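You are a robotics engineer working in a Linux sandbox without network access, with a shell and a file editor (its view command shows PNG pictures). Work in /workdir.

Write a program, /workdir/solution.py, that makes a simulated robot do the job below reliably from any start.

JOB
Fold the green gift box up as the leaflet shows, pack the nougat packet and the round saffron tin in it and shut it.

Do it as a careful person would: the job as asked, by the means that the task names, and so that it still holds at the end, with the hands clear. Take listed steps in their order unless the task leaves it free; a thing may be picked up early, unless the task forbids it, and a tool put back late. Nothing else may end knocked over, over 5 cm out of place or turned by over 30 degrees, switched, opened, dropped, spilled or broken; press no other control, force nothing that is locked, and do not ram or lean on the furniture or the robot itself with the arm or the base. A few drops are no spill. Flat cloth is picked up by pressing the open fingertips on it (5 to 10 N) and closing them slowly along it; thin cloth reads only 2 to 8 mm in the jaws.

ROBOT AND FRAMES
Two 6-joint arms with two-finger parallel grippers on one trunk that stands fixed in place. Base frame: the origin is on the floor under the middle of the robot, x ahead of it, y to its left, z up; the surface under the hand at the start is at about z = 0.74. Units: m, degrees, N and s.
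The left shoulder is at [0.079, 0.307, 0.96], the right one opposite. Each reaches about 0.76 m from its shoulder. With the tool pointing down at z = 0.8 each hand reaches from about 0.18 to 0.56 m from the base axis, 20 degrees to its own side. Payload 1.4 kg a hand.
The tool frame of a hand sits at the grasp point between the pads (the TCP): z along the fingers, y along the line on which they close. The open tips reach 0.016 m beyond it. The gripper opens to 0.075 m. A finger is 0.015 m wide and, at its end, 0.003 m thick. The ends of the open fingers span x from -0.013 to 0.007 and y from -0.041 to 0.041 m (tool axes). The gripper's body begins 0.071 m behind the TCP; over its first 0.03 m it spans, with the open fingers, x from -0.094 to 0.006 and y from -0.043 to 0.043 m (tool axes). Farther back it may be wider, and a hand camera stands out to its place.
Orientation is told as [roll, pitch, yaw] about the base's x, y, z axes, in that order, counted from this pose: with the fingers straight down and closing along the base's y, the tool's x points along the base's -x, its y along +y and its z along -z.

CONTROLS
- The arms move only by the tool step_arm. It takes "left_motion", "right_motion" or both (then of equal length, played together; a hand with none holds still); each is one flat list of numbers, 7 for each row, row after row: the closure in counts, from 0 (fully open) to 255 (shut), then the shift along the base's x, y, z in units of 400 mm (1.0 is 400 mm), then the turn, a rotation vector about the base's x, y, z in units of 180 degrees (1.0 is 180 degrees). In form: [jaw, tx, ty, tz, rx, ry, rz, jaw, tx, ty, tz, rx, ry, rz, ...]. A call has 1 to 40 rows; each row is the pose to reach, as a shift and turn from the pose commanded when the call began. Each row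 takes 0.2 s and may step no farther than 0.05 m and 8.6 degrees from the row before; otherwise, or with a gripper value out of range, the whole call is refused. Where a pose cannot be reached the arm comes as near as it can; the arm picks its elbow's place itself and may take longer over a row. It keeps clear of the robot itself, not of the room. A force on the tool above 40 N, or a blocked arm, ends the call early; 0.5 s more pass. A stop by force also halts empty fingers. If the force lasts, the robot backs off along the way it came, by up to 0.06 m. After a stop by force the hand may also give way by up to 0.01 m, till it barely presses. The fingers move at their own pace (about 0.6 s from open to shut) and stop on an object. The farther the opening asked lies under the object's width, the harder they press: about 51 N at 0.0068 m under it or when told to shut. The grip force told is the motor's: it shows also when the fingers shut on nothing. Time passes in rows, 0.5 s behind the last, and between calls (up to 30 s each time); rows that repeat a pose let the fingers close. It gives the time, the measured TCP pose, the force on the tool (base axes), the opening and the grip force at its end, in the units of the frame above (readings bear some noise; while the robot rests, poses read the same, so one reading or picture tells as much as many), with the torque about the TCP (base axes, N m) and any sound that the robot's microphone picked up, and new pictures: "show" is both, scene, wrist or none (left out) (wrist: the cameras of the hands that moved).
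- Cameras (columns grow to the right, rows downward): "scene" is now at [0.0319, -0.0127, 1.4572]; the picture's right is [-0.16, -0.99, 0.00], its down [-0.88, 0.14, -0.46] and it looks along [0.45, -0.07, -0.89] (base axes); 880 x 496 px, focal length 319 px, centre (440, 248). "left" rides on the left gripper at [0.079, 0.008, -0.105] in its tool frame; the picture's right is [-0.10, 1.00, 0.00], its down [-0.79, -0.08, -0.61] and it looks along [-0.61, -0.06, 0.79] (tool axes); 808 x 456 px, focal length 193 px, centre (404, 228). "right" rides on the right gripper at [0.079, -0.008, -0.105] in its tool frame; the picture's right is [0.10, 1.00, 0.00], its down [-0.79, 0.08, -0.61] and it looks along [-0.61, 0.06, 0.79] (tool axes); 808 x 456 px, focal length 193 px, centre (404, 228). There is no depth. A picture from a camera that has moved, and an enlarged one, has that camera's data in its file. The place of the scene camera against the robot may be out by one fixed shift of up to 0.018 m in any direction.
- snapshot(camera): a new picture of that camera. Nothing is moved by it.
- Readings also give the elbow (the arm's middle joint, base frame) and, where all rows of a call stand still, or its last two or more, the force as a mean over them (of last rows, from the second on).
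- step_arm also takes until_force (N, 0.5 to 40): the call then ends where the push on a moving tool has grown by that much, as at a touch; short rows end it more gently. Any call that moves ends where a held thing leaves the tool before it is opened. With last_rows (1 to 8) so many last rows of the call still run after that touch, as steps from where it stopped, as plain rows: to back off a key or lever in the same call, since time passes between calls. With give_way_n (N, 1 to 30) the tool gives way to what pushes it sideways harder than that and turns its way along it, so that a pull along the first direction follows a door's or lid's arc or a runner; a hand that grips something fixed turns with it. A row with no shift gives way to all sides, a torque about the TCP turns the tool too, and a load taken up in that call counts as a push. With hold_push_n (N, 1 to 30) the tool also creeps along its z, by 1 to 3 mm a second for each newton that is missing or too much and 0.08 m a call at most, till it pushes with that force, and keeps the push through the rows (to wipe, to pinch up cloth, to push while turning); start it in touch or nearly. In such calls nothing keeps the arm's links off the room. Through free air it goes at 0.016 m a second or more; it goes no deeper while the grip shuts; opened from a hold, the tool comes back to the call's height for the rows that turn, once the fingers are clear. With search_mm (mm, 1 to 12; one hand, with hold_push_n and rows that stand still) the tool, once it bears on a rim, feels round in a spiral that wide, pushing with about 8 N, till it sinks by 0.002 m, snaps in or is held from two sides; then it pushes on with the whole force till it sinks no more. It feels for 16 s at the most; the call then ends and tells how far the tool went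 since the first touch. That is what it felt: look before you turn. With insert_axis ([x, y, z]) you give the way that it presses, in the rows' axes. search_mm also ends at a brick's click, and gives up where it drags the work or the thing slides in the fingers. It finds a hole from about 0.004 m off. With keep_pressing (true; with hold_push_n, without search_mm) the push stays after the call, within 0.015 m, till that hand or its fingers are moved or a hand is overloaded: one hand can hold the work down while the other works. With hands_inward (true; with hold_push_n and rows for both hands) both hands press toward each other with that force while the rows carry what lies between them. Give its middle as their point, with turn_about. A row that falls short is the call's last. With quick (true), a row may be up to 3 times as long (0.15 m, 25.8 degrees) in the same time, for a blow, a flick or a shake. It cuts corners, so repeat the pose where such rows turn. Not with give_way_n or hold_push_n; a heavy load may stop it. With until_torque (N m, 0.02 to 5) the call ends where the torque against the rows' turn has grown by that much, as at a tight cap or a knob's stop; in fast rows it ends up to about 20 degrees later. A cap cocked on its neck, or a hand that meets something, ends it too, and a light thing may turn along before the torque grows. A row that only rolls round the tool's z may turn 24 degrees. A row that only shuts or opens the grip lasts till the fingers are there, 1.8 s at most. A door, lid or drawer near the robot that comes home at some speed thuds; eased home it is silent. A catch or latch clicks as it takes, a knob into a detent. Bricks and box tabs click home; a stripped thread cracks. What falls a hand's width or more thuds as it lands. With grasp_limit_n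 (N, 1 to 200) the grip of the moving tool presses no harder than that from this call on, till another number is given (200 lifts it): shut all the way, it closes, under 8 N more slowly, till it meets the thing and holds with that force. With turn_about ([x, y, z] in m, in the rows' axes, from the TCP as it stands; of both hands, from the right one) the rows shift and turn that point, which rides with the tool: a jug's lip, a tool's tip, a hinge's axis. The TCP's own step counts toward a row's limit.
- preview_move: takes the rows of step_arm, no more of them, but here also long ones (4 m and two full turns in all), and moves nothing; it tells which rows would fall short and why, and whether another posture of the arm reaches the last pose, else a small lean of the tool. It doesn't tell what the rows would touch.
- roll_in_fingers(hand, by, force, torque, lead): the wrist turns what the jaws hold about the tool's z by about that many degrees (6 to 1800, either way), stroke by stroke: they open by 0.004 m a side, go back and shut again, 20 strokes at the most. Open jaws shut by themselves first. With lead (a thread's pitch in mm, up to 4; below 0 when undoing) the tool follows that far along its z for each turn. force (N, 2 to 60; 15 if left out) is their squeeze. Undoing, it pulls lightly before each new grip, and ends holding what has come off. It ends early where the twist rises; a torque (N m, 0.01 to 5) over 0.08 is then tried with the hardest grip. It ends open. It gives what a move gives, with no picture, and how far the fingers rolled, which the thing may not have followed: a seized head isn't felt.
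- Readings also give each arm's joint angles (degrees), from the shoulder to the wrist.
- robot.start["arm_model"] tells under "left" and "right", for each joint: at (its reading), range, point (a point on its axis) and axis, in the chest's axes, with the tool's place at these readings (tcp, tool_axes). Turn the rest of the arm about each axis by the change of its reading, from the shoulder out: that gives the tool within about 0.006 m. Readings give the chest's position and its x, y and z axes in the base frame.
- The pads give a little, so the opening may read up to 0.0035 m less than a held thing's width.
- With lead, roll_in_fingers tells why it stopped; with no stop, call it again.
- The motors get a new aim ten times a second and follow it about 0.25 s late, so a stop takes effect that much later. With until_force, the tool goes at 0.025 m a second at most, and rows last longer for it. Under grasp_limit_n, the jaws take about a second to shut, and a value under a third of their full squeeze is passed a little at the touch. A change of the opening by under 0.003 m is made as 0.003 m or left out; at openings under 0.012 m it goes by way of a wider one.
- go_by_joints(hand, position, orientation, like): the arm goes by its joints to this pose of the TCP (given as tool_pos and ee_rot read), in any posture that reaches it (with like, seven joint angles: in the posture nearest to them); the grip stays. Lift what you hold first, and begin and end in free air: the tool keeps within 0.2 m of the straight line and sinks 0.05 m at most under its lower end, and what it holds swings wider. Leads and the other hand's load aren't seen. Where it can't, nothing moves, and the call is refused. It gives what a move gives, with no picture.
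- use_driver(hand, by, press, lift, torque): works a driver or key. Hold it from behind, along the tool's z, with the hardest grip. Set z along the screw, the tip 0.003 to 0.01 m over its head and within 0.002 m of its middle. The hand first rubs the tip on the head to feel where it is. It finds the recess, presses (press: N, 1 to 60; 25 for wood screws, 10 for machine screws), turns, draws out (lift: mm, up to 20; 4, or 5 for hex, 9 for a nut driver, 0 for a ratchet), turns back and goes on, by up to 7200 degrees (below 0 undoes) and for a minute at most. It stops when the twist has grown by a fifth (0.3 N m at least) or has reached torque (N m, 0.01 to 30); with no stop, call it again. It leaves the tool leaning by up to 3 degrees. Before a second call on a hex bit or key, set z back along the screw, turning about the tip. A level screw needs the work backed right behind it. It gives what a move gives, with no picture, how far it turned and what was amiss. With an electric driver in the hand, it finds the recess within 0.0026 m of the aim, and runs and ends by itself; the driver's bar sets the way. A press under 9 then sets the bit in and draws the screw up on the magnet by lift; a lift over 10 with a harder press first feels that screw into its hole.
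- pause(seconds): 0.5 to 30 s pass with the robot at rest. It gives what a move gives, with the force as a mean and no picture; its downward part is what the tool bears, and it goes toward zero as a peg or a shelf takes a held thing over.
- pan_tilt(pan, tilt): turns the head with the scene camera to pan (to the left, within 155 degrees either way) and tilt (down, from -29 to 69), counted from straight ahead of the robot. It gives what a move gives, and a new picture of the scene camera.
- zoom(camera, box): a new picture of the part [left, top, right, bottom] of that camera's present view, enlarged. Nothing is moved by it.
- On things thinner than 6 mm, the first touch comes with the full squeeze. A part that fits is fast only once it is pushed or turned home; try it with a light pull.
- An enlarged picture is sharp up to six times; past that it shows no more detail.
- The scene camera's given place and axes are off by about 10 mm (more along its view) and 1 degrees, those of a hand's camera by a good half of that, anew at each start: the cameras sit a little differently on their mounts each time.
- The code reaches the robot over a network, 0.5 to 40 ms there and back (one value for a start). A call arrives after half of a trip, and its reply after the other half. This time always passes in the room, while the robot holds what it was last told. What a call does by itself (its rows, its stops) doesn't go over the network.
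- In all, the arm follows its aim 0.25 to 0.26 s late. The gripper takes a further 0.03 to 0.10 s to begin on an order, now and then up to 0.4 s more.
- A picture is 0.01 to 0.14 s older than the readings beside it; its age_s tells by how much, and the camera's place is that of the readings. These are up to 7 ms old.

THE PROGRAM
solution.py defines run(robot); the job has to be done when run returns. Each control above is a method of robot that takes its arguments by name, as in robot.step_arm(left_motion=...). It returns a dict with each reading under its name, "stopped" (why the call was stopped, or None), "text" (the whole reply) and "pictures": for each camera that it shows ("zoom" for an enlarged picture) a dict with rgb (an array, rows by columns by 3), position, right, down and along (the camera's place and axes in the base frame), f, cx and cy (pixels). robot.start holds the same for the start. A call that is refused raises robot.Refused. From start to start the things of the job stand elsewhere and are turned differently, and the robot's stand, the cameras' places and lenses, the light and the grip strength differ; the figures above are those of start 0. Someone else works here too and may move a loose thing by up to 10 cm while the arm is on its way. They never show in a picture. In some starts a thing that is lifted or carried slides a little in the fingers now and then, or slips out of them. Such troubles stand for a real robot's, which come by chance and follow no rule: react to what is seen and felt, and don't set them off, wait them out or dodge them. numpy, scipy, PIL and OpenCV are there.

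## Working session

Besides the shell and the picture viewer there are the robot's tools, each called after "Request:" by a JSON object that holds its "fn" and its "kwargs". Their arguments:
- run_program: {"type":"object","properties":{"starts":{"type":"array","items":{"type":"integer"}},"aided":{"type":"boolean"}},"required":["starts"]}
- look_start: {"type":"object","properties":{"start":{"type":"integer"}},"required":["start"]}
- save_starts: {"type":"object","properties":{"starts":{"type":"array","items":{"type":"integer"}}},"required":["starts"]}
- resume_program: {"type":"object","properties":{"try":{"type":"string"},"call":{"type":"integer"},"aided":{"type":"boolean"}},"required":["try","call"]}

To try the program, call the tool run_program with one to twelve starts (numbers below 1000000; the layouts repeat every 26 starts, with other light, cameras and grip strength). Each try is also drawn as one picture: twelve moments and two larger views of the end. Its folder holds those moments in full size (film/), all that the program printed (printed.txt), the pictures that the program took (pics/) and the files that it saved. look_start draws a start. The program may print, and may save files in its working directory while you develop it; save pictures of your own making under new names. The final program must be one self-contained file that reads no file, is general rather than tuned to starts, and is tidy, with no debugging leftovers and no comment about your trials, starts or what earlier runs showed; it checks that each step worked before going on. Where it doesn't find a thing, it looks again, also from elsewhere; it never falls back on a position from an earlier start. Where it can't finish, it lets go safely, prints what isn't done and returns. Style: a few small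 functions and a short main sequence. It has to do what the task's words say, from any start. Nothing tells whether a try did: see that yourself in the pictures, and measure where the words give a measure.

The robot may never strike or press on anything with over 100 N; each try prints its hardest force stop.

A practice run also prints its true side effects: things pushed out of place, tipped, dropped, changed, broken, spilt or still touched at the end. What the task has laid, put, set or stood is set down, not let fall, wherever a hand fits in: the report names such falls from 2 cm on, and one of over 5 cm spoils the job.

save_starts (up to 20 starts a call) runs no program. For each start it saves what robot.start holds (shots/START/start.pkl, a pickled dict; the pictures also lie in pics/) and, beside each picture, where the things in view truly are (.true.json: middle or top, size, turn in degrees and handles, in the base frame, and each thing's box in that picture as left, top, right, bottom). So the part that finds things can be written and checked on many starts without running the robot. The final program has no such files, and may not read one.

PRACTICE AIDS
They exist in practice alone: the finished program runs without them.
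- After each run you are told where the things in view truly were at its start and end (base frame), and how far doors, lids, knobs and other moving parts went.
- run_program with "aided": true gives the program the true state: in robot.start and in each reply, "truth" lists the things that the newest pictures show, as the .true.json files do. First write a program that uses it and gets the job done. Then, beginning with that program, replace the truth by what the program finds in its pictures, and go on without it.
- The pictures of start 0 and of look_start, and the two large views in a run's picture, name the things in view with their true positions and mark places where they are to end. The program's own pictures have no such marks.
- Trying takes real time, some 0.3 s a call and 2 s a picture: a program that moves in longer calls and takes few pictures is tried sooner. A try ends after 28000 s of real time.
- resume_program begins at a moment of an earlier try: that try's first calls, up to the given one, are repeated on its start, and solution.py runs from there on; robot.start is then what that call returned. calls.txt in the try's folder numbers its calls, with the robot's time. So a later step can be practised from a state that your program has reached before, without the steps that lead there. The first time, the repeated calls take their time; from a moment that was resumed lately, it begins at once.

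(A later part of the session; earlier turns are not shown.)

```bash
cd /workdir && cat src/e_fold.py
```

```text
END = {'front': -1, 'back': 1}
ON_FLOOR = Pose([3, 36, 3], aim(35, 2, 90), 47)
# Where the box stands, and its yaw, once its right side is up.
MIDDLE = (389, 92, 1)
# The way of a flat panel's edge as it is pried up: y, z and the panel's slope.
EAR_ARC = [(90 + 54 * cos(a), 54 * sin(a), a) for a in (0, 18, 28, 38, 48)]
FLAP_ARC = [(218.5, 0, 0), (215.5, 20, 5), (208, 36, 14), (199, 48, 22), (189, 57, 28)]
# By an ear's angle: how high it is pushed, and the hand's lean, pitch and yaw.
EAR_AIM = {'front': [(-60, 36, 0, 12, 90), (-30, 36, 10, 20, 90), (0, 36, 30, 20, 90), (35, 30, 40, 22, 70), (70, 25, 45, 20, 60),
                     (100, 23, 45, 15, 65), (115, 23, 40, 10, 65), (130, 23, 35, 0, 65), (142, 23, 25, 0, 65), (155, 23, 25, -10, 85)],
           'back': [(0, 18, 50, 8, 0), (35, 20, 50, 15, 0), (70, 22, 42, 28, 25), (100, 22, 40, 30, 35), (120, 22, 40, 28, 55),
                    (155, 22, 38, 28, 60)]}
# Rolling a side wall: the outer wall's angle, that of the two creases above it, the hand's lean, its opening and its force in y and z.
ROLL = [(36, 12, 60, 0, 0, 0), (50, 11, 60, 14, -0.8, 0.5), (65, 16, 60, 36, -1.3, 0.3), (80, 22, 55, 58, -2, 0), (90, 30, 45, 72, -2, -1),
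        (90, 38, 36, 72, -2, -2), (90, 45, 28, 68, -2, -2.5), (90, 53, 20, 60, -1.5, -3), (90, 62, 12, 48, -1, -3.5),
        (90, 72, 5, 33, -1, -3), (90, 82, 0, 24, 0, -2)]


def keyed(x, table):
    table = np.array(table, float)
    return [np.interp(x, table[:, 0], column) for column in table.T[1:]]


def press(rig, side, pose, force):
    path = [pose.but(by=by) for by in ([-6, 0, 78], [0, 0, 45], [0, 0, 12], [0, 0, -2])]
    rig.move({side: path + [pose.but(force=[0, 0, -force])]}, swing=True)
    rig.expect(floor=0)


def hold_down(rig, side, pose, force):
    before = rig.origin
    press(rig, side, pose, force)
    look(rig)
    if np.linalg.norm(rig.origin - before) > 10:
        raise Failed('the box has moved')


def check_grip(rig, side, least=1):
    if rig.width(side) < least:
        raise Failed('the %s hand has no hold of the card' % NAME[side])


def check_place(rig, side):
    if np.linalg.norm(rig.tip(side) - rig.at(side).p) > 22:
        raise Failed('the %s hand is held up by the card' % NAME[side])


def pinch(rig, side, force):
    rig.move({side: rig.at(side).but(grip=True, gap=3)}, hold=5, grasp_limit_n=force)
    check_grip(rig, side)


def let_go(rig, side, gap, back):
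    rig.move({side: rig.at(side).slack().but(grip=False, gap=gap)}, hold=3)
    rig.move({side: rig.at(side).back(back)}, hold=0, grasp_limit_n=200)


def withdraw(rig):
    """Let go, with the hand that presses hardest last, park both hands and look at the box."""
    for side in sorted(NAME, key=lambda s: -rig.at(s).force[2]):
        pose = rig.at(side)
        if pose.p[2] < 160:
            with contextlib.suppress(Failed):
                let_go(rig, side, min(75, rig.width(side) + 28) if pose.grip else pose.gap, 70)
            with contextlib.suppress(Failed):
                rig.move({side: rig.at(side).but(by=[0, 10, 40])}, hold=0)
    park(rig, LEFT, RIGHT)
    look(rig)


def stands_at(rig, x, y, yaw, within):
    return np.linalg.norm(rig.origin[:2] - [x, y]) < within and abs(rig.yaw - yaw) < within / 3.5


def slide(rig, x, y, yaw, within):
    """Draw the flat blank over the table with the fingertips on its side flaps."""
    goal, holds = np.array([x, y, TABLE]), [Pose([0, 180, 3], aim(lean, 1, 90), 40) for lean in (20, 32, 8)]
    for _ in range(5):
        if stands_at(rig, x, y, yaw, within):
            break
        for side in NAME:
            way = (goal - rig.origin) @ rig.frame(side)
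            press(rig, side, rig.choose(lambda p: {side: [p, p.but(by=way), p.but(by=[-6, 0, 78])]}, holds), 10)
        marks = {side: rig.tip(side) for side in NAME}
        rig.set_box(goal, yaw)
        ways = {side: (marks[side] - rig.tip(side)) * [1, 1, 0] for side in NAME}
        along = {side: way / np.linalg.norm(way) for side, way in ways.items()}
        for _ in range(8):
            rig.move({s: rig.at(s).but(by=ways[s], force=4 * along[s] + [0, 0, -10]) for s in NAME}, step=10)
            ways = {s: along[s] * max(0, (marks[s] - rig.tip(s)) @ along[s] + 4) for s in NAME}
            LOG('  miss', *[I(marks[s] - rig.tip(s)) for s in NAME])  #D
            if np.abs([*ways.values()]).max() < 2:
                break
        rests = {side: rig.at(side).but(p=[*rig.tip(side)[:2], 3], force=[0, 0, -8]) for side in NAME}
        rig.move({side: [rest, rest.slack(), rest.slack().but(by=[0, 0, 70])] for side, rest in rests.items()}, hold=0)
        park(rig, LEFT, RIGHT)
        look(rig)


def shift(rig, x, y, yaw, within=7):
    """Bring the box to a place by its front wall."""
    take = Pose([-56.5, 35, 42], aim(8, 0, 90), 45).turned(ry(rig.folds[0, 'floor']), about=[56.5, 0, 0])
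    for _ in range(3):
        if stands_at(rig, x, y, yaw, within):
            break
        rig.move({LEFT: [take.back(55), take]}, swing=True)
        pinch(rig, LEFT, 7)
        held = rig.at(LEFT)
        rig.set_box([x, y, TABLE], yaw)
        rig.move({LEFT: held}, hold=2, grasp_limit_n=25)
        withdraw(rig)


def draw_near(rig, yaw):
    """Bring the box where both hands reach its back wall."""
    shift(rig, 408 - rig.berth[1] / 5, rig.berth[1], yaw)


def pry(rig, side, x, arc, axes, push):
    """Lift a flat panel's edge by a finger's friction till its crease keeps a bend."""
    y = arc[0][0]
    edge = Pose([x, y + 1, 5 * abs(axes[2, 0])], axes, 70, 1)
    beside = edge.but(by=[0, 9, 0])
    above = [beside.but(by=[0, 0, 30]), beside.but(by=[0, 0, 8])]
    rising = [edge.but(by=[0, at - y, z], force=rx(slope) @ [0, -push, 0]) for at, z, slope in arc]
    rig.move({side: above}, swing=True, hold=0)
    for down in (2.5, 4, 3, 5):
        rig.move({side: [beside.but(by=[0, 0, -3]), beside.but(force=[0, 0, -down]), edge.but(force=[0, -2.5, -down]),
                         edge.but(force=[0, -push, -down])]}, step=4)
        rig.move({side: rising[:2]}, step=6)
        T(rig, side, tag='up')  #D
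        if rig.tip(side)[1] > rising[1].p[1] - 15:
            break
        rig.move({side: above}, hold=0)
    else:
        raise Failed('the finger keeps slipping off the edge')
    rig.move({side: rising[2:]}, step=6)
    sag = np.clip(rising[-1].p[2] - rig.tip(side)[2] - 4, 0, 12)
    rig.move({side: rising[-1].but(by=[0, 0, sag])}, step=6)
    T(rig, side, tag='top')  #D
    rig.move({side: [rig.at(side).slack(), edge.but(p=[x, y + 18, 33])]}, hold=0)


def get_under(rig, side, x, y, gap):
    """Feel for the table beside a bent panel's edge, and slide a finger in just clear of it."""
    low = Pose([x, y + 14, 3], aim(44, 10), gap, 1)
    rig.move({side: [low.but(by=[0, 4, 22], gap=70), low.but(by=[0, 4, 8]), low.but(force=[0, 0, -4])]}, swing=True)
    T(rig, side, tag='low')  #D
    z = np.clip(rig.tip(side)[2] + 5, 1, 10)
    rig.move({side: low.but(p=[x, y + 14, z])}, step=3)
    look(rig)
    rig.move({side: low.but(p=[x, y - 15, z + 2])}, step=6, hold=0)
    T(rig, side, tag='in %.1f' % z)  #D


def ear_grip(wall, angle, ear=42):
    angles = {wall: angle, wall + ' ear': ear}
    return Pose(on(wall + ' ear', angles, END[wall] * 87, 123), placed(wall, angles)[0] @ aim(90 - ear, 7 - 7 * END[wall]), 3, grip=True)


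def bend_wall(rig, wall):
    """Break a wall's crease by lifting one of its ears, and press that ear flat again."""
    side = END[wall]
    if wall == 'front':
        slide(rig, *rig.berth, 1.5, 11)
    else:
        draw_near(rig, -2)
    hold_down(rig, -side, Pose([5 + 5 * side, 50, 3], aim(28, 2, 90), 58), 20)
    if measure(rig, side, **{wall + '_ear': range(0, 46, 3)}) < 15:
        pry(rig, side, END[wall] * 82, EAR_ARC, aim(7, 8), 8)
        rig.expect(side, **{wall + '_ear': 14})
    get_under(rig, side, END[wall] * 82, EAR_ARC[0][0], 44)
    rig.move({side: [rig.at(side).but(p=[END[wall] * 86, 125, 19]), ear_grip(wall, 0).but(gap=14, grip=False)]}, step=6)
    pinch(rig, side, 30)
    T(rig, side)  #D
    rig.move({side: [ear_grip(wall, a) for a in range(6, 49, 6)]})
    T(rig, side)  #D
    rig.move({side: [ear_grip(wall, a) for a in range(42, 20, -6)]})
    let_go(rig, side, 30, 50)
    flat = Pose([END[wall] * 68, 133, 3], aim(25, 10))
    rig.move({side: [flat.but(by=[0, 0, 45]), flat.but(force=[0, 0, -2]), flat.but(by=[0, 10, 60])]}, step=8)
    rig.expect(side, **{wall + '_ear': 10})
    rig.expect(**{wall: 14})


def wall_angle(rig, wall):
    if wall == 'front':
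        return measure(rig, 0, front=range(0, 111, 2))
    lid_is_creased = rig.folds.get((0, 'lid'), 0) < -12
    if measure(rig, 0, back=range(0, 106, 3), lid=range(-25, -14 if lid_is_creased else 16, 5)) < 25:
        # The lid's weight tips the box till a back wall that is bent so little lies on the table.
        guesses = [{**rig.folds, (0, 'floor'): a, (0, 'back'): a, (0, 'lid'): 0} for a in range(0, 22, 3)]
        fits = [(*fit_box(rig.view, rig.origin, rig.yaw, folds), folds) for folds in guesses]
        _, origin, yaw, rig.folds = max(fits, key=lambda fit: fit[0])
        rig.set_box(origin, yaw)
        LOG('  tipped', _, rig.folds[0, 'floor'])  #D
    return rig.folds[0, 'back']


def is_bent(rig, wall):
    return wall_angle(rig, wall) > 7


def is_upright(rig, wall):
    return wall_angle(rig, wall) > 86


def crease_wall(rig, wall):
    {'front': crease_front, 'back': crease_back}[wall](rig, RIGHT)


def wing_grip(angle, lid=0):
    wing = np.interp(angle + lid, [0, 21, 50, 70, 90, 110, 130, 170], [35, 25, 18, 8, 0, -8, -15, -22])
    angles = {'back': angle, 'lid': lid, 'wing': wing}
    return Pose(on('wing', angles, 184, 112), placed('lid', angles)[0] @ aim(90 - wing, -3), 3, grip=True)


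def back_push(angle, force):
    along = ry(-np.interp(angle, [130, 160], [155, 172]))
    return Pose(on('back', {'back': angle}, 106, 25, -0.5), aim(15, -20, 90), force=along @ [0, 0, force])


def raise_lid(rig, side):
    """Take a wing of the lid, and lift the lid and the back wall upright by it."""
    stands, under = max(21, rig.folds[0, 'back']), wing_grip(18).but(grip=False, gap=70, tip=1, p=[180, 110, 12])
    take = wing_grip(stands).but(grip=False, gap=40 if stands < 30 else 70)
    approach = [under.but(by=[0, 45, 30]), under.but(by=[0, 40, 0]), under] if stands < 30 else [take.back(60)]
    rig.move({side: approach + [take]}, swing=True)
    pinch(rig, side, 200)
    rig.move({side: [wing_grip(a, (a - 20) / 5).but(force=ry(-a) @ [0, 0, a / 60]) for a in range(25, 81, 5) if a > stands]
              + [wing_grip(88, 10).but(force=[-1, 0, -3.5])]})
    check_grip(rig, side)
    rig.expect(back=86, lid=12)
    T(rig, side)  #D


def swing_lid(rig, side):
    """The other hand leaves the floor, and the lid and the back wall swing on over it."""
    holder = rig.at(-side).slack()
    rig.move({-side: [holder.but(by=by) for by in ([0, 0, 0], [0, 0, 12], [-4, 70, 14], [-15, 150, 20])]
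              + [Pose([-20, 225, 45], aim(12, 20, 90)), Pose([50, 200, 80], aim(15, -10, 90))]}, hold=0)
    rig.move({side: [wing_grip(a, 14).but(force=[0, 0, -3.5]) for a in range(97, 133, 5)]})
    rig.expect(back=134, lid=10)
    rig.expect(side, wing=-18)
    rig.expect(-side, back_ear=0)
    look(rig)


def press_back(rig, side):
    """The other hand presses the back wall far over, so that it springs back upright."""
    rig.move({-side: back_push(125, 0).but(by=[0, 0, 35])})
    T(rig, side)  #D
    steps = [(130, 0, 132, 14, -3), (138, 5, 138, 8, -2), (145, 10, 144, 0, 0), (150, 16, 148, -15, 0), (152, 20, 150, -35, 0),
             (154, 20, 150, -58, 0), (156, 20, 153, -25, 0)]
    rig.move({-side: [back_push(a, f) for a, f, *_ in steps],
              side: [wing_grip(a, lid).but(force=[0, 0, f]) for *_, a, lid, f in steps]}, step=6)
    T(rig, side)  #D
    let_go(rig, side, 60, 25)
    rig.move({side: Pose([10, 190, 120], aim(65), 60)}, swing=True, hold=0)
    rig.move({-side: back_push(160, 24)}, hold=15)
    T(rig, side)  #D
    easing = [back_push(a, f) for a, f in ((150, 12), (140, 6), (125, 3), (110, 0), (95, 0))]
    rig.move({-side: easing + [Pose([108, 30, 66], aim(20, -6, 90))]}, step=6, hold=0)
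    rig.move({-side: Pose([110, 200, 80], aim(15, 0, 90))}, hold=0)


def crease_back(rig, side):
    draw_near(rig, -2)
    hold_down(rig, -side, Pose([-8, 40, 3], aim(0, 20, 90)), 20)
    raise_lid(rig, side)
    swing_lid(rig, side)
    press_back(rig, side)
    rig.expect(back=93, lid=-18)
    rig.expect(side, back_ear=-40, wing=-4)
    rig.expect(-side, back_ear=-40)


def front_edge(angle):
    """A finger hooked on the front wall's raised edge."""
    deep, lean, pitch, push, raising = keyed(angle, [(15, 9, 28, 20, 4, 1), (30, 10, 30, 24, 4.5, 2), (50, 13, 34, 26, 3.5, 2)])
    axes = aim(lean, pitch, 90)
    return Pose(on('front', {'front': angle}, -116, 30, -1) + deep * axes[:, 2], axes, force=[push, 0, raising])


def front_push(angle, force):
    x, pitch, slant = keyed(angle, [(50, -106, 28, 0), (90, -99, 8, 12), (105, -98, 3, 16), (120, -98, -2, 14), (135, -103, -3, 0),
                                    (147, -106, -2, -6), (160, -106, -1, -3)])
    return behind('front', {'front': angle}, x, 42, aim(38, pitch, 90)).but(force=ry(angle + slant) @ [0, 0, force])


def crease_front(rig, side):
    """Push the front wall far over, with a growing force that stays square to it, so that it springs back upright."""
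    slide(rig, *rig.berth, 1.5, 16)
    hold_down(rig, -side, Pose([50, 25, 3], aim(33, 0, 90), 70), 21)
    stands = rig.folds[0, 'front']
    path = [front_edge(a) for a in (15, 30, 42) if stands < 35] + [front_push(a, a / 22) for a in range(55, 106, 10) if a > stands - 20]
    start = path[0].slack().but(by=[-12, 0, 0])
    rig.move({side: [start.but(by=[-5, 15, 50]), start]}, swing=True)
    rig.move({side: path}, step=6)
    rig.expect(front=max(100, stands))
    look(rig)
    holder = rig.at(-side)
    for force in range(7, 26, 3):
        T(rig, side)  #D
        x, _, z = rig.tip(side)
        push = front_push(min(160, 96 + np.degrees(np.arctan2(x + 56.5, z))), force)
        rig.move({side: push, -side: holder.but(force=holder.force - push.force * [0.6, 0, 0])}, step=7, hold=force // 4)
    T(rig, side)  #D
    easing = [front_push(a, max(0, a - 95) / 7) for a in range(150, 84, -13)]
    rig.move({side: easing + [easing[-1].but(by=[-12, 0, 0])]}, step=6)
    rig.expect(front=93)
    for s in NAME:
        rig.expect(s, front_ear=-42)


def ear_push(wall, ear, force):
    angles = {wall: 92 + np.interp(ear, [0, 40, 90, 150], [0, 4, 0, -8]), wall + ' ear': ear}
    height, *slant = keyed(ear, EAR_AIM[wall])
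    spot = behind(wall + ' ear', angles, END[wall] * (56.5 + height), 129, aim(*slant))
    return spot.but(force=placed(wall + ' ear', angles)[0] @ [0, 0, force])


def fold_ear(rig, side, wall):
    """Sweep an ear far in, so that it springs back to about square."""
    if wall == 'back':
        path = [Pose([108, 112, 15], aim(50, 3)), Pose([85, 122, 16], aim(50, 5))]
    else:
        path = [ear_push(wall, e, max(0, 0.4 + e / 100)) for e in range(-60, 0, 15)]
    path += [ear_push(wall, e, 0.4 + e / 100) for e in range(0, 151, 15)]
    rig.move({side: Pose([0, 220, 100], aim(45, 10, 20))}, swing=True, hold=0)
    rig.move({side: [path[0].back(65), path[0]]}, swing=True)
    rig.expect(side, **{wall + '_ear': 82})
    rig.move({side: path[1:-3]}, step=8)
    for pose in path[-3:]:
        rig.move({side: pose}, step=6, hold=2)
    T(rig, side)  #D
    rig.move({side: [ear_push(wall, e, max(0, e - 90) / 60) for e in (135, 120, 100, 80, 65)]}, step=10, hold=0)
    rig.move({side: rig.at(side).back(70)}, hold=0)
    rig.expect(**{wall: 80})


def fold_ears(rig, side):
    draw_near(rig, 1.5)
    hold_down(rig, -side, ON_FLOOR, 16)
    for wall in ('back', 'front'):
        if rig.folds.get((side, wall + ' ear'), 0) < 65:
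            fold_ear(rig, side, wall)


def ears_are_in(rig, side):
    for wall in END:
        wall_angle(rig, wall)
    return min([measure(rig, side, **{wall + '_ear': range(-50, 101, 3)}) for wall in END]) >= 65


def ear_top(wall, angle):
    pitch = {'front': 8, 'back': 32}[wall] + END[wall] * (angle - 85)
    return Pose(on(wall + ' ear', {wall: angle, wall + ' ear': 88}, END[wall] * 84, 122), aim(4 - 4 * END[wall], pitch), 3, grip=True)


def square(rig, side, wall):
    """Set a wall upright by its folded ear."""
    take = ear_top(wall, 76).but(grip=False, gap=34, by=[0, 3, 0])
    rig.move({side: [take.back(55), take]}, swing=True)
    pinch(rig, side, 10)
    rig.move({side: [ear_top(wall, 85), ear_top(wall, 92), ear_top(wall, 97).but(force=[-END[wall] * 2, 0, -2])]}, step=4, hold=3)
    T(rig, side)  #D
    rig.move({side: ear_top(wall, 90)}, hold=0)
    let_go(rig, side, 30, 55)
    rig.expect(**{wall: 86})


def under_outer(angle, force):
    return Pose(on('outer', {'outer': angle}, -3, 145, -2), aim(54, 14), force=rx(angle) @ [0, 0, force])


def over_inner(outer, curl, lean, gap, push, down):
    tip = on('inner', {'outer': outer, 'top': curl, 'inner': curl}, -6, 197, -1)
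    return Pose(tip, aim(lean, np.interp(lean, [30, 60], [28, 16])), gap, -1, [0, push, down])


def side_angles(rig, side):
    """How a side flap stands in the last look: the outer wall's angle, and the mean of the two creases above it."""
    outer = measure(rig, side, outer=range(0, 91, 5), top=range(0, 91, 15), inner=range(0, 91, 30))
    return ROLL[-1][:2] if outer > 75 else (outer, (rig.folds[side, 'top'] + rig.folds[side, 'inner']) / 2)


def raise_side(rig, side, flat):
    """Get a finger under a side flap, push its outer wall upright, and slide the finger out to the inner wall."""
    if flat:
        rig.clicks = 0
        pry(rig, side, 0, FLAP_ARC, aim(15, 15), 7)
        rig.expect(side, top=14)
    get_under(rig, side, 0, FLAP_ARC[0][0], 0)
    rig.move({side: [Pose([-3, 192, 24], aim(50, 12)), Pose([-3, 165, 17], aim(52, 14)), under_outer(16, 0)]}, step=7)
    rig.move({side: [under_outer(a, f) for a, f in ((25, 2), (35, 3), (50, 3), (65, 2), (80, 2), (90, 2))]}, step=5)
    T(rig, side)  #D
    rig.move({side: [under_outer(a, 0) for a in (70, 50, 38)] + [over_inner(*ROLL[0])]}, step=8)


def retake_side(rig, side, outer, curl):
    """Take a side flap that is already curled between the fingers, and push it upright."""
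    lean, gap = keyed(curl, [step[1:4] for step in ROLL[3:]])
    take = over_inner(outer, curl, min(60, lean + 90 - outer), min(gap, 42) + 14, 0, 0).but(by=[0, 2, 4])
    rig.move({side: [take.back(75), take]}, swing=True)
    T(rig, side)  #D
    rig.move({side: over_inner(90, curl, lean, min(gap, 42), -5, -1).but(by=[0, 6, 0])}, step=5, hold=3)
    T(rig, side)  #D


def roll_side(rig, side, curl):
    """Roll the inner wall on over the ears, ending with both layers of the side wall in the jaws."""
    rig.expect(side, outer=90, top=80, inner=100, front_ear=90, back_ear=90)
    for steps in (ROLL[1:6], ROLL[6:9], ROLL[9:]):
        if steps[-1][1] > curl:
            rig.move({side: [over_inner(*step) for step in steps if step[1] > curl]}, step=7)
        T(rig, side)  #D
        check_place(rig, side)
    seated = Pose([-6, 85.5, 14], aim(-4, 26), 17, -1, [0, 6, 0])
    rig.move({side: [Pose([-6, 74, 17], aim(0, 26), 24, -1, [0, 1, -1]), Pose([-6, 80, 14], aim(-3, 26), 21, -1, [0, 4, 0]), seated]},
             step=4, hold=2)
    for squeeze, down in ((22, 2), (35, -2), (50, -2)):
        rig.move({side: seated.but(gap=10, force=[0, 2, -down], grip=True)}, hold=6, grasp_limit_n=squeeze)
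        T(rig, side)  #D
        if rig.width(side) < 16:
            break
    check_place(rig, side)
    if not 6 < rig.width(side) < 26:
        raise Failed('the jaws are not shut on the side wall')


def click_side(rig, side):
    """Tip the gripped wall till its tabs click into the floor."""
    rig.move({side: rig.at(side).but(force=[0, 0, -3])}, grasp_limit_n=22)
    rig.move({-side: [rig.at(-side).slack(), rig.at(-side).back(95)]}, hold=0)
    rig.move({side: rig.at(side).but(force=[0, 0, -10])})
    park(rig, -side)
    for lean in (-10, -17, 0, -12, -19, 4, -12):
        if not has_clicked(rig, side):
            rig.move({side: rig.at(side).but(axes=aim(lean, 26), gap=10 - 0.4 * lean, force=[0, 0, -14])}, step=4, hold=2)
    rig.move({side: rig.at(side).but(axes=aim(0, 26), gap=10, force=[0, 0, -2])}, step=4, hold=0)


def make_side(rig, side):
    if side == RIGHT:
        draw_near(rig, 1.5)
    else:
        shift(rig, *MIDDLE)
    hold_down(rig, -side, ON_FLOOR, 17)
    outer, curl = side_angles(rig, side)
    flat = outer + curl < 5
    if flat and side == RIGHT:
        square(rig, side, 'back')
        square(rig, side, 'front')
        park(rig, side)
        look(rig)
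    if curl < 20:
        raise_side(rig, side, flat)
        roll_side(rig, side, 0)
    else:
        retake_side(rig, side, outer, curl)
        roll_side(rig, side, curl)
    click_side(rig, side)
    rig.expect(front=89, back=89)


def has_clicked(rig, side):
    return rig.clicks >= 2 and rig.folds.get((side, 'outer')) == 90
```

```bash
cd /workdir && cat src/d_find.py src/f_goods.py src/h_main.py src/b_card.py
```

```text
# Hand poses (fingertip, then lean, pitch and yaw) from which a hand's camera sees the flat blank.
VIEWS = [(-60, 60, 130, 10, 0, 0), (0, 90, 130, 25, 5, 80), (-30, 30, 130, 20, 20, 40), (0, 0, 110, 50, -10, -30),
         (-20, 20, 110, 50, 30, -30), (-40, 160, 110, 65, 25, -20), (-100, 160, 110, 0, 20, -30), (-40, 80, 70, -10, 10, -30),
         (80, 180, 90, -10, 30, 90), (-20, 40, 70, 20, 30, 120), (40, 100, 110, 40, 25, 110), (60, 120, 90, 40, -10, 90),
         (30, 90, 70, 30, -5, 70)]
PARK = {LEFT: [350, 400, 930], RIGHT: [350, -160, 930]}


def park(rig, *sides):
    rig.move({s: rig.in_room(s, PARK[s], aim(20, 10, 20), rig.at(s).gap if rig.at(s) else 0) for s in sides}, swing=True)
    for side in sides:
        if rig.arms[side].astray:
            rig.restart(side)


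def glance(rig, place, width):
    """An enlarged picture of the scene camera."""
    middle, size = rig.scene.project(place), rig.scene.f * width / np.array([1660, 2945])
    reply = rig.robot.zoom(camera='scene', box=[int(v) for v in (*(middle - size), *(middle + size))])
    return View(reply['pictures']['zoom'], (rig.scene.place, rig.scene.axes))


def starts_for(rig, view):
    return (rig.origin, rig.yaw), search_box(view, rig.origin, rig.yaw, rig.folds)


def sees_box(rig, view):
    """Measure where the box is, if this view shows it."""
    count, origin, yaw = max((fit_box(view, *start, rig.folds) for start in starts_for(rig, view)), key=lambda fit: fit[0])
    LOOKED(rig, view, count, origin, yaw, rig.folds)  #D
    if count >= 50:
        rig.view = view
        rig.set_box(origin, yaw)
    return count >= 50


def look(rig):
    if not any(sees_box(rig, glance(rig, rig.origin + [75, 0, 0], width)) for width in (780, 1200)):
        raise Failed('the box is not to be seen')


def measure(rig, side, **ranges):
    """Note the angles of these creases that best explain the last look, and give the first."""
    def score(angles):
        rig.expect(side, **dict(zip(ranges, angles)))
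        box = rig.origin, rig.yaw, rig.folds
        lines = [view.pixels(*box, s, panel, LINES[panel], 1) for s in ([side] if side else NAME) for panel in panels]
        return (view.shape(view.rims(*box)) * seen).sum() + 300 * sample(view.pale, np.vstack(lines)).sum()
    view, seen, panels = rig.view, rig.view.green - rig.view.bare, [name.replace('_', ' ') for name in ranges]
    best = max(product(*ranges.values()), key=score)
    rig.expect(side, **dict(zip(ranges, best)))
    LOG('  measured', side, dict(zip(ranges, best)), [LAST.get((side, p)) for p in panels])  #D
    return best[0]


def camera_on_blank(rig, view):
    """How many points agree, and the camera's place and axes in the frame of the flat blank."""
    fits, given = [], (view.place, view.axes)
    for origin, yaw in starts_for(rig, view):
        view.place, view.axes = given
        fits.append((fit_camera(view, origin, yaw), rz(-yaw) @ (view.place - origin), rz(-yaw) @ view.axes))
    return max(fits, key=lambda fit: fit[0])


def hand_view(rig, side):
    """The newest picture of a hand's camera, placed by the known errors, and that camera's nominal mount."""
    arm = rig.arms[side]
    view, q = View(rig.reply['pictures'][arm.name]), arm.read(rig.reply)
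    tcp, rot = arm.forward(q)[:2]
    shift, tilt = rot.T @ (view.place - tcp), rot.T @ view.axes
    tcp, rot = arm.forward(q + arm.error)[:2]
    view.place, view.axes = tcp + rot @ (shift + arm.mount[:3]), rot @ turn(arm.mount[3:]) @ tilt
    return view, shift, tilt


def shoot(rig, side, where):
    """The joint readings, the camera's nominal mount and its true place over the blank, or None."""
    pose = Pose(where[:3], aim(*where[3:]))
    if rig.room({side: [pose]}) < 8:
        return None
    rig.move({side: pose}, swing=True, hold=2, show='wrist')
    view, shift, tilt = hand_view(rig, side)
    count, place, axes = camera_on_blank(rig, view)
    return (side, rig.arms[side].read(rig.reply), shift, tilt, place, axes) if count > 110 else None


def fit_arms(rig, shots):
    """Find the errors of the joints and camera mounts, and the blank's true place, that explain the shots."""
    spread = np.r_[20, 20, 1.5, np.tile(np.r_[[0.045] * 6, [5] * 3, [0.01] * 3], 2)]

    def unpack(x):
        x = x * spread
        return rig.origin + [*x[:2], 0], rig.yaw + x[2], {LEFT: x[3:15], RIGHT: x[15:]}

    def misses(x):
        (origin, yaw, errors), out = unpack(x), [x]
        for side, q, shift, tilt, place, axes in shots:
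            tcp, rot = rig.arms[side].forward(q + errors[side][:6])[:2]
            out += [tcp + rot @ (shift + errors[side][6:9]) - origin - rz(yaw) @ place,
                    230 * turn_vector(rot @ turn(errors[side][9:]) @ tilt @ (rz(yaw) @ axes).T)]
        return np.concatenate(out)
    fit = least_squares(misses, np.zeros(len(spread)), loss='soft_l1', f_scale=2)
    origin, yaw, errors = unpack(fit.x)
    for side, arm in rig.arms.items():
        arm.error, arm.mount = np.split(errors[side], 2)
        LOG('cal', NAME[side], np.degrees(arm.error), errors[side][6:9], np.degrees(errors[side][9:]))  #D
    LOG('res', np.sqrt((fit.fun[27:].reshape(-1, 6) ** 2).mean(0)), np.abs(fit.fun[27:]).max().round(1), len(shots))  #D
    pickle.dump(shots, open('shots%d.pkl' % len(shots), 'wb'))  #D
    rig.set_box(origin, yaw)


def calibrate(rig, count):
    """Learn the arms' errors and the scene camera's place from the flat blank, which must lie still meanwhile."""
    look(rig)
    for _ in range(3):
        before, shots = rig.origin, {}
        for side in NAME:
            shots[side] = list(islice(filter(None, (shoot(rig, side, where) for where in VIEWS)), count))
            park(rig, side)
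        look(rig)
        if np.linalg.norm(rig.origin - before) < 2 and min(map(len, shots.values())) >= count / 2:
            break
    else:
        raise Failed('the hands cannot get a steady view of the blank')
    _, place, axes = camera_on_blank(rig, rig.view)
    fit_arms(rig, shots[LEFT] + shots[RIGHT])
    rig.scene.place, rig.scene.axes = rig.origin + rz(rig.yaw) @ place, rz(rig.yaw) @ axes


def find_blank(rig):
    park(rig, LEFT, RIGHT)
    for pan in (0, 25, -25):
        rig.scene = View(rig.robot.pan_tilt(pan=pan, tilt=62)['pictures']['scene'])
        if sees_box(rig, rig.scene):
            return
    raise Failed('the blank is not to be seen')


NOUGAT, TIN = 'nougat packet', 'saffron tin'
THICK, WIDE = 17, 52
# Each thing's place across the box, toward the right, and the force of its grip.
ACROSS, SQUEEZE = {NOUGAT: -33, TIN: 28}, {NOUGAT: 4, TIN: 8}
# Places for the right hand, and the camera that looks for a thing meanwhile.
LOOKOUTS = (([260, -560, 960], 'scene'), ([340, -20, 1000], 'scene'), ([400, -260, 900], 'wrist'), ([340, 0, 960], 'wrist'))


def looks_of(name, yaw, foot):
    """A thing as it shows in the plane of its top at 1 mm a pixel, and a filter for the line printed round that top."""
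    half = 56 if name == NOUGAT else 30 + int(np.abs(foot).max())
    grid = np.dstack(np.mgrid[-half:half + 1, -half:half + 1])
    if name == NOUGAT:
        off = (np.abs(grid @ rz(yaw)[:2, :2]) - [41.8, 22.3]).max(2)
        body = np.clip(4.2 - off, 0, 1) - np.exp(-off ** 2 / 3)
    else:
        # Glare may wash out the tin's lid, but not its near side.
        off, *lower = (np.linalg.norm(grid - t * foot, axis=2) - 21.3 for t in (0, 0.5, 1))
        body = (np.min([off, *lower], 0) < 3.7) - 0.45 * (off < 3.7)
    line, flanks = np.exp(-off ** 2 / 0.6), np.exp(-(np.abs(off) - 2.4) ** 2 / 0.6)
    return np.float32(body), np.float32(flanks / flanks.sum() - line / line.sum())


def find(view, name, near, reach, tops):
    """How well the thing is seen within reach of a place, the middle of its top, and its yaw; the first height is the likeliest."""
    red, green, blue = np.moveaxis(view.rgb, 2, 0)
    shade = np.minimum(red, blue) / 255 if name == NOUGAT else (red - green) / (red + green + 30) * 2
    offsets, tries = np.dstack(np.mgrid[-reach[0]:reach[0] + 1, -reach[1]:reach[1] + 1, 0:1][..., 0]), []
    grain = np.float32(offsets.sum(2) % 2 * 0.06)  # This keeps plain ground from matching.
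    for top in tops:
        grid, foot = offsets + [*near[:2], top], (view.place - near)[:2] * THICK / (view.place[2] - top + THICK)
        plan = sample(shade, view.project(grid))
        blob = (plan if name == NOUGAT else np.clip(plan, 0.16, 0.44) * 3) + grain
        for yaw in range(-90, 90, 2) if name == NOUGAT else [0]:
            body, line = looks_of(name, yaw, foot)
            scores = cv2.matchTemplate(blob, body, cv2.TM_CCOEFF_NORMED) + 2 * cv2.matchTemplate(plan, line, cv2.TM_CCORR)
            _, score, _, (column, row) = cv2.minMaxLoc(scores)
            tries.append((score - 0.2 * (top != tops[0]), grid[row + len(body) // 2, column + len(body) // 2], yaw))
    return max(tries, key=lambda found: found[0])


def locate(rig, name):
    """The middle of a thing's top and its yaw, on the table or in the box."""
    middle = np.array([440, -160, TABLE])
    for place, camera in LOOKOUTS:
        rig.move({RIGHT: rig.in_room(RIGHT, place, rz(-(place[1] + 300) / 6) @ aim(0, 25), 75)}, swing=True)
        if camera == 'wrist':
            rig.move({RIGHT: rig.at(RIGHT)}, show='wrist')
        view = hand_view(rig, RIGHT)[0] if camera == 'wrist' else glance(rig, middle, 900)
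        score, *found = find(view, name, middle, (315, 400), [TABLE + 22])
        SAW(rig, name, score, *found)  #D
        if score > 0.85:
            return found
    raise Failed('the %s is not to be seen' % name)


def clear_of_board(rig):
    """The least y of the box at which its right flap, and a finger beside it, keep off the board."""
    (nougat, yaw), (tin, _) = locate(rig, NOUGAT), locate(rig, TIN)
    x, y, _ = (np.mgrid[-65:66:5, -95:96:5, 0:1].reshape(3, -1).T @ rz(yaw).T + (nougat + tin) / 2).T
    return (y + np.interp(abs(x - 385), [30, 50, 85, 110], [241, 228, 228, 180])).max()


def in_box(rig, place, low=(-56, -90), high=(56, 90)):
    spot = (rz(-rig.yaw) @ (place - rig.origin))[:2]
    return (spot > low).all() and (spot < high).all()


def is_alike(pose, other):
    return np.trace(pose.axes.T @ other.axes) > 2.97


def grip_for(rig, name, top, yaw, near=None):
    """The pose in which to grip a thing, and the hand's pitch in it; one that is turned like the pose near comes first."""
    def take(pitch, turned):
        spot = top - rz(turned) @ [6 * (name == NOUGAT), 0, THICK - 4]
        return rig.in_room(RIGHT, spot, rz(-turned) @ aim(0, pitch), WIDE + 9 if in_box(rig, top) else 75)

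    def paths(choice):
        return {RIGHT: [take(*choice), take(*choice).but(by=[0, 0, 80])]}
    turns = [yaw, yaw - np.copysign(180, yaw)] if name == NOUGAT else [0, 40, -40, 80]
    choices = list(product((28, 20, 36, 10, 2), turns))
    alike = [c for c in choices if near and is_alike(take(*c), near) and rig.room(paths(c)) > 3]
    choice = rig.choose(paths, alike or choices)
    return take(*choice), choice[0]


def pick(rig, name):
    """Grip a thing where the hand's camera has last seen it; gives the hand's pitch."""
    top, yaw = locate(rig, name)
    park(rig, RIGHT)
    for rise in (0, 0, 20, 40):
        above = grip_for(rig, name, top, yaw)[0].but(by=[0, 0, rise + (70 if in_box(rig, top) else 45)])
        rig.move({RIGHT: [above.but(by=[0, 0, max(0, 35 - rise)]), above]}, swing=True, hold=2, show='wrist')
        heights = TABLE + THICK + np.array([3] if in_box(rig, top) else [8, 0])
        score, *found = find(hand_view(rig, RIGHT)[0], name, top, (170, 170), heights)
        SAW(rig, name, score, *found)  #D
        if score < 0.7:
            continue
        aimed, (top, yaw) = top, found
        take, pitch = grip_for(rig, name, top, yaw, above)
        if np.linalg.norm(top - aimed) < 14 and is_alike(take, above):
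            rig.move({RIGHT: [take.but(by=[0, 0, 25]), take]})
            rig.move({RIGHT: take.but(gap=WIDE - 4, grip=True)}, hold=8, grasp_limit_n=SQUEEZE[name])
            T(rig, RIGHT)  #D
            return pitch
    raise Failed('the hand has lost sight of the %s' % name)


def is_loaded(rig):
    return abs(rig.width(RIGHT) - WIDE) < 8


def pack_in(rig, name):
    """Carry a thing low to the box, and lay it on the floor against the back wall, clear of the tuck flap's way."""
    shift(rig, *MIDDLE, 12)
    rig.laid.discard(name)
    pitch, held = pick(rig, name), rig.at(RIGHT)
    put = held.but(p=[0, ACROSS[name], 7], axes=aim(0, max(pitch, 26)))
    path = [held.but(by=[0, 0, 35]), put.but(p=[-10, 165, 48]), put.but(p=[-10, 150, 85]), put.but(by=[-5, 0, 78])]
    path = path[3:] if abs(held.p[1]) < 90 and abs(held.p[0]) < 56 else path
    try:
        for pose in path + [put.but(by=[-2, 0, 25]), put.but(by=[11, 0, 12]), put.but(by=[15, 0, 0], force=[0, 0, -1.5])]:
            if not is_loaded(rig):
                raise Failed('the hand does not hold the ' + name)
            rig.move({RIGHT: pose}, step=14)
            T(rig, RIGHT)  #D
        rig.laid.add(name)
    finally:
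        if is_loaded(rig) and name not in rig.laid:
            rig.move({RIGHT: [rig.at(RIGHT).but(p=[*rig.at(RIGHT).p[:2], 90]), held.but(p=[*held.p[:2], 90]), held]})
        let_go(rig, RIGHT, WIDE + 8, 60)
        T(rig, RIGHT)  #D


def is_packed(rig, name):
    return name in rig.laid and in_box(rig, locate(rig, name)[0], (-3 if name == NOUGAT else -15, -44), (32, 44))


def prepare(rig):
    """Find the blank, draw it where both hands reach it and its flaps lie clear, and calibrate the arms on it."""
    find_blank(rig)
    calibrate(rig, 3)
    rig.berth = min(410, rig.origin[0] + 108), np.clip(clear_of_board(rig), 130, 200)
    LOG('berth', I(rig.berth))  #D
    park(rig, RIGHT)
    slide(rig, *rig.berth, 1.5, 8)
    calibrate(rig, 13)
    rig.ready = True


def is_ready(rig):
    return rig.ready


def until(rig, done, step, *args):
    """Repeat a step till, with the hands withdrawn, its check passes."""
    for _ in range(TRIES):
        try:
            step(rig, *args)
        except (Failed, rig.robot.Refused) as trouble:
            print('Interrupted:', trouble)
            LOG('TROUBLE', str(trouble)[:110], ['%s:%d' % (f.name, f.lineno) for f in traceback.extract_tb(trouble.__traceback__)][1:-1])  #D
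        withdraw(rig)
        if done(rig, *args):
            return
        LOG('RETRY', step.__name__, *args)  #D
    raise Failed('a step failed %d times' % TRIES)


# Each step: its name, its check, its action and what they apply to.
STEPS = [
    ('find the blank', is_ready, prepare),
    ('bend the front wall', is_bent, bend_wall, 'front'),
    ('stand the front wall up', is_upright, crease_wall, 'front'),
    ('bend the back wall', is_bent, bend_wall, 'back'),
    ('stand the back wall up', is_upright, crease_wall, 'back'),
    ('fold the left ears in', ears_are_in, fold_ears, LEFT),
    ('fold the right ears in', ears_are_in, fold_ears, RIGHT),
    ('roll and lock the right wall', has_clicked, make_side, RIGHT),
    ('roll and lock the left wall', has_clicked, make_side, LEFT),
    ('pack the nougat packet', is_packed, pack_in, NOUGAT),
    ('pack the saffron tin', is_packed, pack_in, TIN),
    ('shut the lid', is_shut, shut_lid),
]


def run(robot):
    rig = Rig(robot)
    for index, (_, *step) in enumerate(STEPS):
        try:
            until(rig, *step)
        except (Failed, robot.Refused) as trouble:
            print('Stopped: %s. Not done: %s.' % (trouble, ', '.join(name for name, *_ in STEPS[index:])))
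            return
    print('The box is folded, packed and shut.')

# The left half of the flat blank. Each panel: parent, a point on its crease, the turn that folds it, outline.
PANELS = {
    'floor': (None, (56.5, 0), ry, [(-56.5, 0), (-56.5, 93), (56.5, 93), (56.5, 0)]),
    'front': ('floor', (-56.5, 0), ry, [(-105.5, 0), (-106.5, 4.5), (-110, 9), (-116, 11), (-116, 91.5), (-56.5, 91.5), (-56.5, 0)]),
    'back': ('floor', (56.5, 0), lambda a: ry(-a), [(56.5, 0), (56.5, 91.5), (116, 91.5), (116, 0)]),
    'lid': ('back', (116, 0), lambda a: ry(-a), [(116, 0), (116, 83.5), (226.5, 83.5), (226.5, 0)]),
    'tuck': ('lid', (226.5, 0), lambda a: ry(-a),
             [(226.5, 0), (226.5, 78), (259, 78), (267, 76.4), (274, 71.5), (279, 64.5), (280.5, 56.5), (280.5, 0)]),
    'front ear': ('front', (0, 90), rx, [(-114.5, 90), (-112, 118), (-99, 144), (-62, 144), (-58.8, 141), (-58.8, 90)]),
    'back ear': ('back', (0, 90), rx, [(58.8, 90), (58.8, 141), (62, 144), (99, 144), (112, 118), (114.5, 90)]),
    'outer': ('floor', (0, 93), rx, [(-58, 93), (-58.3, 152), (58.3, 152), (58, 93)]),
    'top': ('outer', (0, 152), rx, [(-58.3, 152), (-54.5, 159), (54.5, 159), (58.3, 152)]),
    'inner': ('top', (0, 159), rx, [(-54.3, 159), (-51, 218.5), (51, 218.5), (54.3, 159)]),
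    'wing': ('lid', (0, 82), rx,
             [(119, 82), (121.8, 93.6), (128.7, 105), (138.7, 115.3), (151.5, 124.7), (166, 133.1), (203.3, 133.1), (220.3, 82)]),
}


def placed(panel, angles):
    """The turn and shift that take a panel from the flat blank to its place, with its creases at these angles."""
    if panel is None:
        return np.eye(3), np.zeros(3)
    parent, crease, fold, _ = PANELS[panel]
    (rot, shift), own, crease = placed(parent, angles), fold(angles.get(panel, 0)), np.array([*crease, 1.5])
    return rot @ own, shift + rot @ (crease - own @ crease)


def on(panel, angles, x, y, z=1.5):
    rot, shift = placed(panel, angles)
    return shift + rot @ [x, y, z]


def finger_points():
    """Points on the edges of the shut fingers, in tool axes from between their tips."""
    d = np.arange(0, 69, 1.5)
    wide = np.interp(d, [0, 10, 30, 45, 55, 68], [-5.5, -14.5, -36.5, -51.5, -65.5, -95])
    thick = np.interp(d, [0, 25, 68], [2, 7, 28])
    return np.vstack([np.c_[5.5 + t * (wide - 5.5), sign * (thick + t * (2.5 - thick)), -d]
                      for t in np.linspace(0, 1, 9) for sign in (1, -1)])


FINGER = finger_points()


def behind(panel, angles, x, y, axes, face=-1):
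    """Shut fingers with their tips at (x, y) of a panel, just touching its outer (-1) or inner (1) face."""
    rot, shift = placed(panel, angles)
    points = FINGER @ axes.T @ rot + [x, y, 0]
    outline = np.float32(PANELS[panel][3])
    over = [cv2.pointPolygonTest(outline, (float(p[0]), abs(float(p[1]))), False) >= 0 for p in points]
    depth = 1.5 + (-face * points[over, 2]).max()
    return Pose(shift + rot @ [x, y, 1.5 + face * depth], axes)
```

```bash
cd /workdir && cat dev/h.py; grep -n "" runs/138_start107/log.txt | sed -n 1,400p | cut -c1-260 | grep -n -B32 -A12 "blocked" | head -90
```

```text
# ---- development harness
import pickle, os, sys, traceback, time
np.set_printoptions(precision=1, suppress=True, linewidth=220)
OUT = []; TRUE = {}; LAST = {}; DRY = False
def LOG(*a):
    if not DRY: open('log.txt', 'a').write(' '.join(map(str, a)) + '\n')
class Count:
    def __init__(s, r): s.r = r; s.n = 0; s.start = r.start; s.Refused = getattr(r, 'Refused', KeyError); s.last = None
    def __getattr__(s, k):
        def f(**a):
            s.n += 1; s.last = r = getattr(s.r, k)(**a)
            ex = [l for l in r['text'].split('\n') if not l.startswith(('clock', 'left_', 'right_', 'chest', 'head', 'left joints', 'right joints', 'stops so far'))]
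            for n in ('left', 'right'):
                if k == 'step_arm' and np.linalg.norm(r[n + '_ft_force']) > 33: LOG('  force', s.n, n, I(r[n + '_ft_force']))
            if ex and k in ('step_arm', 'pause'): LOG('  !%d' % s.n, str(ex)[:260])
            return r
        return f
def I(v): return '(' + ','.join('%d' % round(x) for x in v) + ')'
def key(name):
    w = name.split()[3:]; s = {'left': 1, 'right': -1}.get(w[0], 0); w = ' '.join(w[1:] if s else w)
    return s, {'front wall': 'front', 'back wall': 'back', 'tuck flap': 'tuck', 'outer wall': 'outer', 'wall top': 'top', 'inner wall': 'inner', 'lid wing': 'wing'}.get(w, w)
def short(k): return {1: 'L', -1: 'R', 0: ''}[k[0]] + {'front': 'FW', 'back': 'BW', 'lid': 'LID', 'tuck': 'TK', 'front ear': 'fe', 'back ear': 'be', 'outer': 'ow', 'top': 'tp', 'inner': 'iw', 'wing': 'wg'}[k[1]]
def news(A, origin, yaw, folds={}):
    o = []; r = A.robot.last
    for t in r.get('truth') or []:
        TRUE[t['name']] = t
        if t['name'] == 'green gift box':
            d = np.array(t['centre']) * 1000 - origin - [0, 0, 1]; dy = t['yaw'] + 90 - yaw
            if np.abs(d).max() > 1.6 or abs(dy) > 1 or t['tilt']: o.append('box%s%.0f' % (I(d), dy) + (' tilt %s' % t['tilt'] if t['tilt'] else ''))
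        elif 'now' in t and t['name'].startswith('green'):
            k = key(t['name']); bad = k in folds and abs(folds[k] - t['now']) > 6
            if abs(t['now'] - LAST.get(k, 0)) > (0.7 if k[1] == 'lid' and t['now'] > 75 else 2.5) or bad: LAST[k] = t['now']; o.append(short(k) + '=%.0f' % t['now'] + ('[%.0f]' % folds[k] if bad else ''))
    return ' '.join(sorted(o))
def tips(A): return ' '.join('%s%s w%.0f F%.0f' % (NAME[s][0], I(A.tip(s) - A.at(s).p), A.width(s), np.linalg.norm(A.reply[NAME[s] + '_ft_force'])) for s in NAME if A.at(s) and abs(A.at(s).p[1]) < 245)
def T(A, cam=None, tag=''):
    if DRY: return
    o = ''
    if PEEK and 'truth' in A.robot.start: A.robot.snapshot(camera=NAME.get(cam, 'scene')); o = news(A, A.origin, A.yaw)
    f = sys._getframe(1); LOG('T%d' % A.robot.n, f.f_code.co_name, tag, o, '|', tips(A))
PEEK = True
def LOOKED(A, view, count, origin, yaw, folds):
    f = sys._getframe(4 if sys._getframe(2).f_code.co_name == '<genexpr>' else 2)
    LOG('L%d' % A.robot.n, f.f_code.co_name, 'n%d' % count, 'moved%s%.0f' % (I((origin - A.origin)[:2]), yaw - A.yaw), news(A, origin, yaw, folds), '|', tips(A))
    p = next(iter(A.robot.last['pictures'].values()))
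    pickle.dump(dict(pic={**p, 'rgb': cv2.imencode('.png', p['rgb'])[1]}, cam=(view.place, view.axes), before=(A.origin, A.yaw, dict(A.folds)), after=(origin, yaw, folds), truth=A.robot.last.get('truth'), where=f.f_code.co_name), open('look%03d.pkl' % A.robot.n, 'wb'))
def SAW(A, name, score, top, yaw):
    r = A.robot.last; t = [t for t in r.get('truth') or [] if name in t['name']]; b = TRUE.get('green gift box'); news(A, A.origin, A.yaw)
    LOG('S%d' % A.robot.n, name[:3], '%.2f' % score, I(top), yaw, *(['true-seen', I(np.array([*t[0]['centre'][:2], t[0]['foot_top_z'][1]]) * 1000 - top), t[0]['yaw'], t[0]['tilt']] if t else []))
    p = next(iter(r['pictures'].values()))
def pack(o):
    if type(o).__name__ in ('Arm', 'Pose', 'View'): return ('@', type(o).__name__, pack({k: v for k, v in vars(o).items() if k not in ('rgb', 'green', 'bare', 'pale')}))
    if isinstance(o, dict): return {k: pack(v) for k, v in o.items()}
    return o
def unpack(o):
    if isinstance(o, tuple) and len(o) == 3 and isinstance(o[0], str) and o[0] == '@':
        x = object.__new__(globals()[o[1]]); vars(x).update(unpack(o[2])); return x
    if isinstance(o, dict): return {k: unpack(v) for k, v in o.items()}
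    return o
def stages(robot, todo, resume=None):
    if resume:
        if '*' in resume[0]:
            import glob
            def off(r):
                n = pickle.load(open(r, 'rb'))['n']; l = [l.split() for l in open(os.path.dirname(r) + '/calls.txt')]
                return min([abs(float(w[1]) - robot.start['clock']) for w in l if w and w[0] == str(n)] or [1e9])
            resume = min(glob.glob('/workdir/runs/%s/%s.pkl' % resume), key=off).split('/')[-2], resume[1]; LOG('resumed', resume)
        d = unpack(pickle.load(open('/workdir/runs/%s/%s.pkl' % resume, 'rb')))
        A = object.__new__(Rig); A.robot = Count(robot); A.reply = robot.start; A.robot.n = d.pop('n'); vars(A).update(d); look(A)
    else: A = Rig(Count(robot))
    if DRY: A.origin = np.array(robot.BOX)
    t0 = time.time()
    for f in todo:
        try: f(A)
        except Failed as e:
            m = 'FAILED %s: %s %s' % (f.__name__, str(e)[:110], ['%s:%d' % (f.name, f.lineno) for f in traceback.extract_tb(e.__traceback__)][1:-1])
            if DRY: print(m, file=sys.stderr); park(A, LEFT, RIGHT); continue
            print(m); LOG(m); return
        if not DRY: pickle.dump(pack({**{k: v for k, v in vars(A).items() if k not in ('robot', 'reply', 'view')}, 'n': A.robot.n}), open(f.__name__ + '.pkl', 'wb'))
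        LOG('==', f.__name__, A.robot.n, '%.0fs' % (time.time() - t0))
    print('done')
12-12:L24 slide n342 moved(-2,13)-1  | 
13-13:  miss (-1,-6,0) (2,7,1)
14-14:  miss (-1,3,0) (-2,-2,1)
15-15:L31 slide n337 moved(0,3)0  | 
16-16:L32 calibrate n343 moved(0,0)-0  | 
17-17:L61 calibrate n346 moved(0,0)0  | 
18-18:cal left [-0.3 -0.1  0.4  2.2  0.9  0.8] [ 4.4  0.1 -2.7] [ 0.4 -0.2 -0. ]
19-19:cal right [ 0.5 -0.4  1.4  1.   1.5  0.4] [ 7.3 -4.  -9.2] [-0.6  0.5  0.1]
20-20:res [1.3 1.  1.1 0.7 0.9 1.3] 3.3 26
21-21:L63 withdraw n340 moved(0,0)0  | 
22-22:== prepare 63 261s
23-23:L65 hold_down n309 moved(0,0)-0  | l(-7,1,0) w57 F16
24-24:  measured -1 {'front_ear': 0} [None]
25-25:T68 pry up  | l(-7,1,0) w57 F17 r(-1,-2,-8) w71 F6
26-26:T70 pry top  | l(-8,2,0) w57 F17 r(-3,4,-15) w70 F3
27-27:T72 get_under low  | l(-8,2,0) w57 F15 r(-6,6,-3) w44 F12
28-28:L74 get_under n264 moved(-1,1)-1  | l(-8,2,0) w57 F17 r(-3,4,-2) w44 F2
29-29:T75 get_under in 5.5  | l(-8,2,0) w57 F17 r(0,5,-3) w44 F2
30-30:T77 bend_wall   | l(-8,2,0) w57 F17 r(-4,0,-1) w2 F4
31-31:T78 bend_wall   | l(-8,2,0) w57 F17 r(-4,1,2) w2 F6
32-32:L90 withdraw n339 moved(0,0)-0  | 
33-33:  measured 0 {'front': 14} [None]
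34-34:== bendf 90 383s
35-35:L92 hold_down n308 moved(0,0)0  | l(-5,0,-1) w70 F18
36-36:L95 crease_front n266 moved(0,0)0  | l(-5,0,-1) w70 F19 r(3,-7,4) w0 F7
37-37:T95 crease_front   | l(-5,0,-1) w70 F19 r(3,-7,4) w0 F7
38-38:T96 crease_front   | l(-10,0,-3) w70 F19 r(3,-6,3) w0 F9
39-39:T97 crease_front   | l(-10,-1,-3) w70 F16 r(15,-1,-2) w0 F7
40-40:T98 crease_front   | l(-10,-1,-3) w70 F18 r(9,0,-7) w0 F12
41-41:T99 crease_front   | l(-11,-2,-3) w70 F17 r(1,1,-8) w0 F16
42-42:T100 crease_front   | l(-11,-2,-3) w70 F19 r(-2,2,-7) w0 F24
43-43:T101 crease_front   | l(-11,-1,-4) w70 F18 r(-3,3,-6) w0 F26
44:44:  !102 ['stopped in row 8 (left hand): the arm was blocked (hand on the other arm); the commanded pose is now the measured one']
45:45:TROUBLE a move ended early: stopped in row 8 (left hand): the arm was blocked (hand on the other arm); the commanded p ['crease_wall:921', 'crease_front:1019', 'move:274', 'send:258']
46-46:L110 withdraw n294 moved(17,-19)6  | 
47-47:  measured 0 {'front': 90} [None]
48-48:== front 110 473s
49-49:L118 withdraw n306 moved(-7,2)1  | 
50-50:L126 withdraw n305 moved(-5,-1)1  | 
51-51:L128 hold_down n255 moved(0,0)-0  | r(-7,10,-1) w58 F20
52-52:  measured 1 {'back_ear': 0} [None]
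53-53:T131 pry up  | l(-8,-1,-15) w70 F7 r(-7,10,-1) w58 F21
54-54:T133 pry top  | l(-8,3,-18) w70 F4 r(-7,10,-1) w58 F21
55-55:T135 get_under low  | l(-8,2,-2) w44 F10 r(-7,9,-1) w58 F21
56-56:L137 get_under n248 moved(0,0)-0  | l(-8,2,-2) w44 F3 r(-7,9,-1) w58 F21
57-57:T138 get_under in 6.1  | l(-4,5,-4) w44 F3 r(-7,9,-1) w58 F22
```

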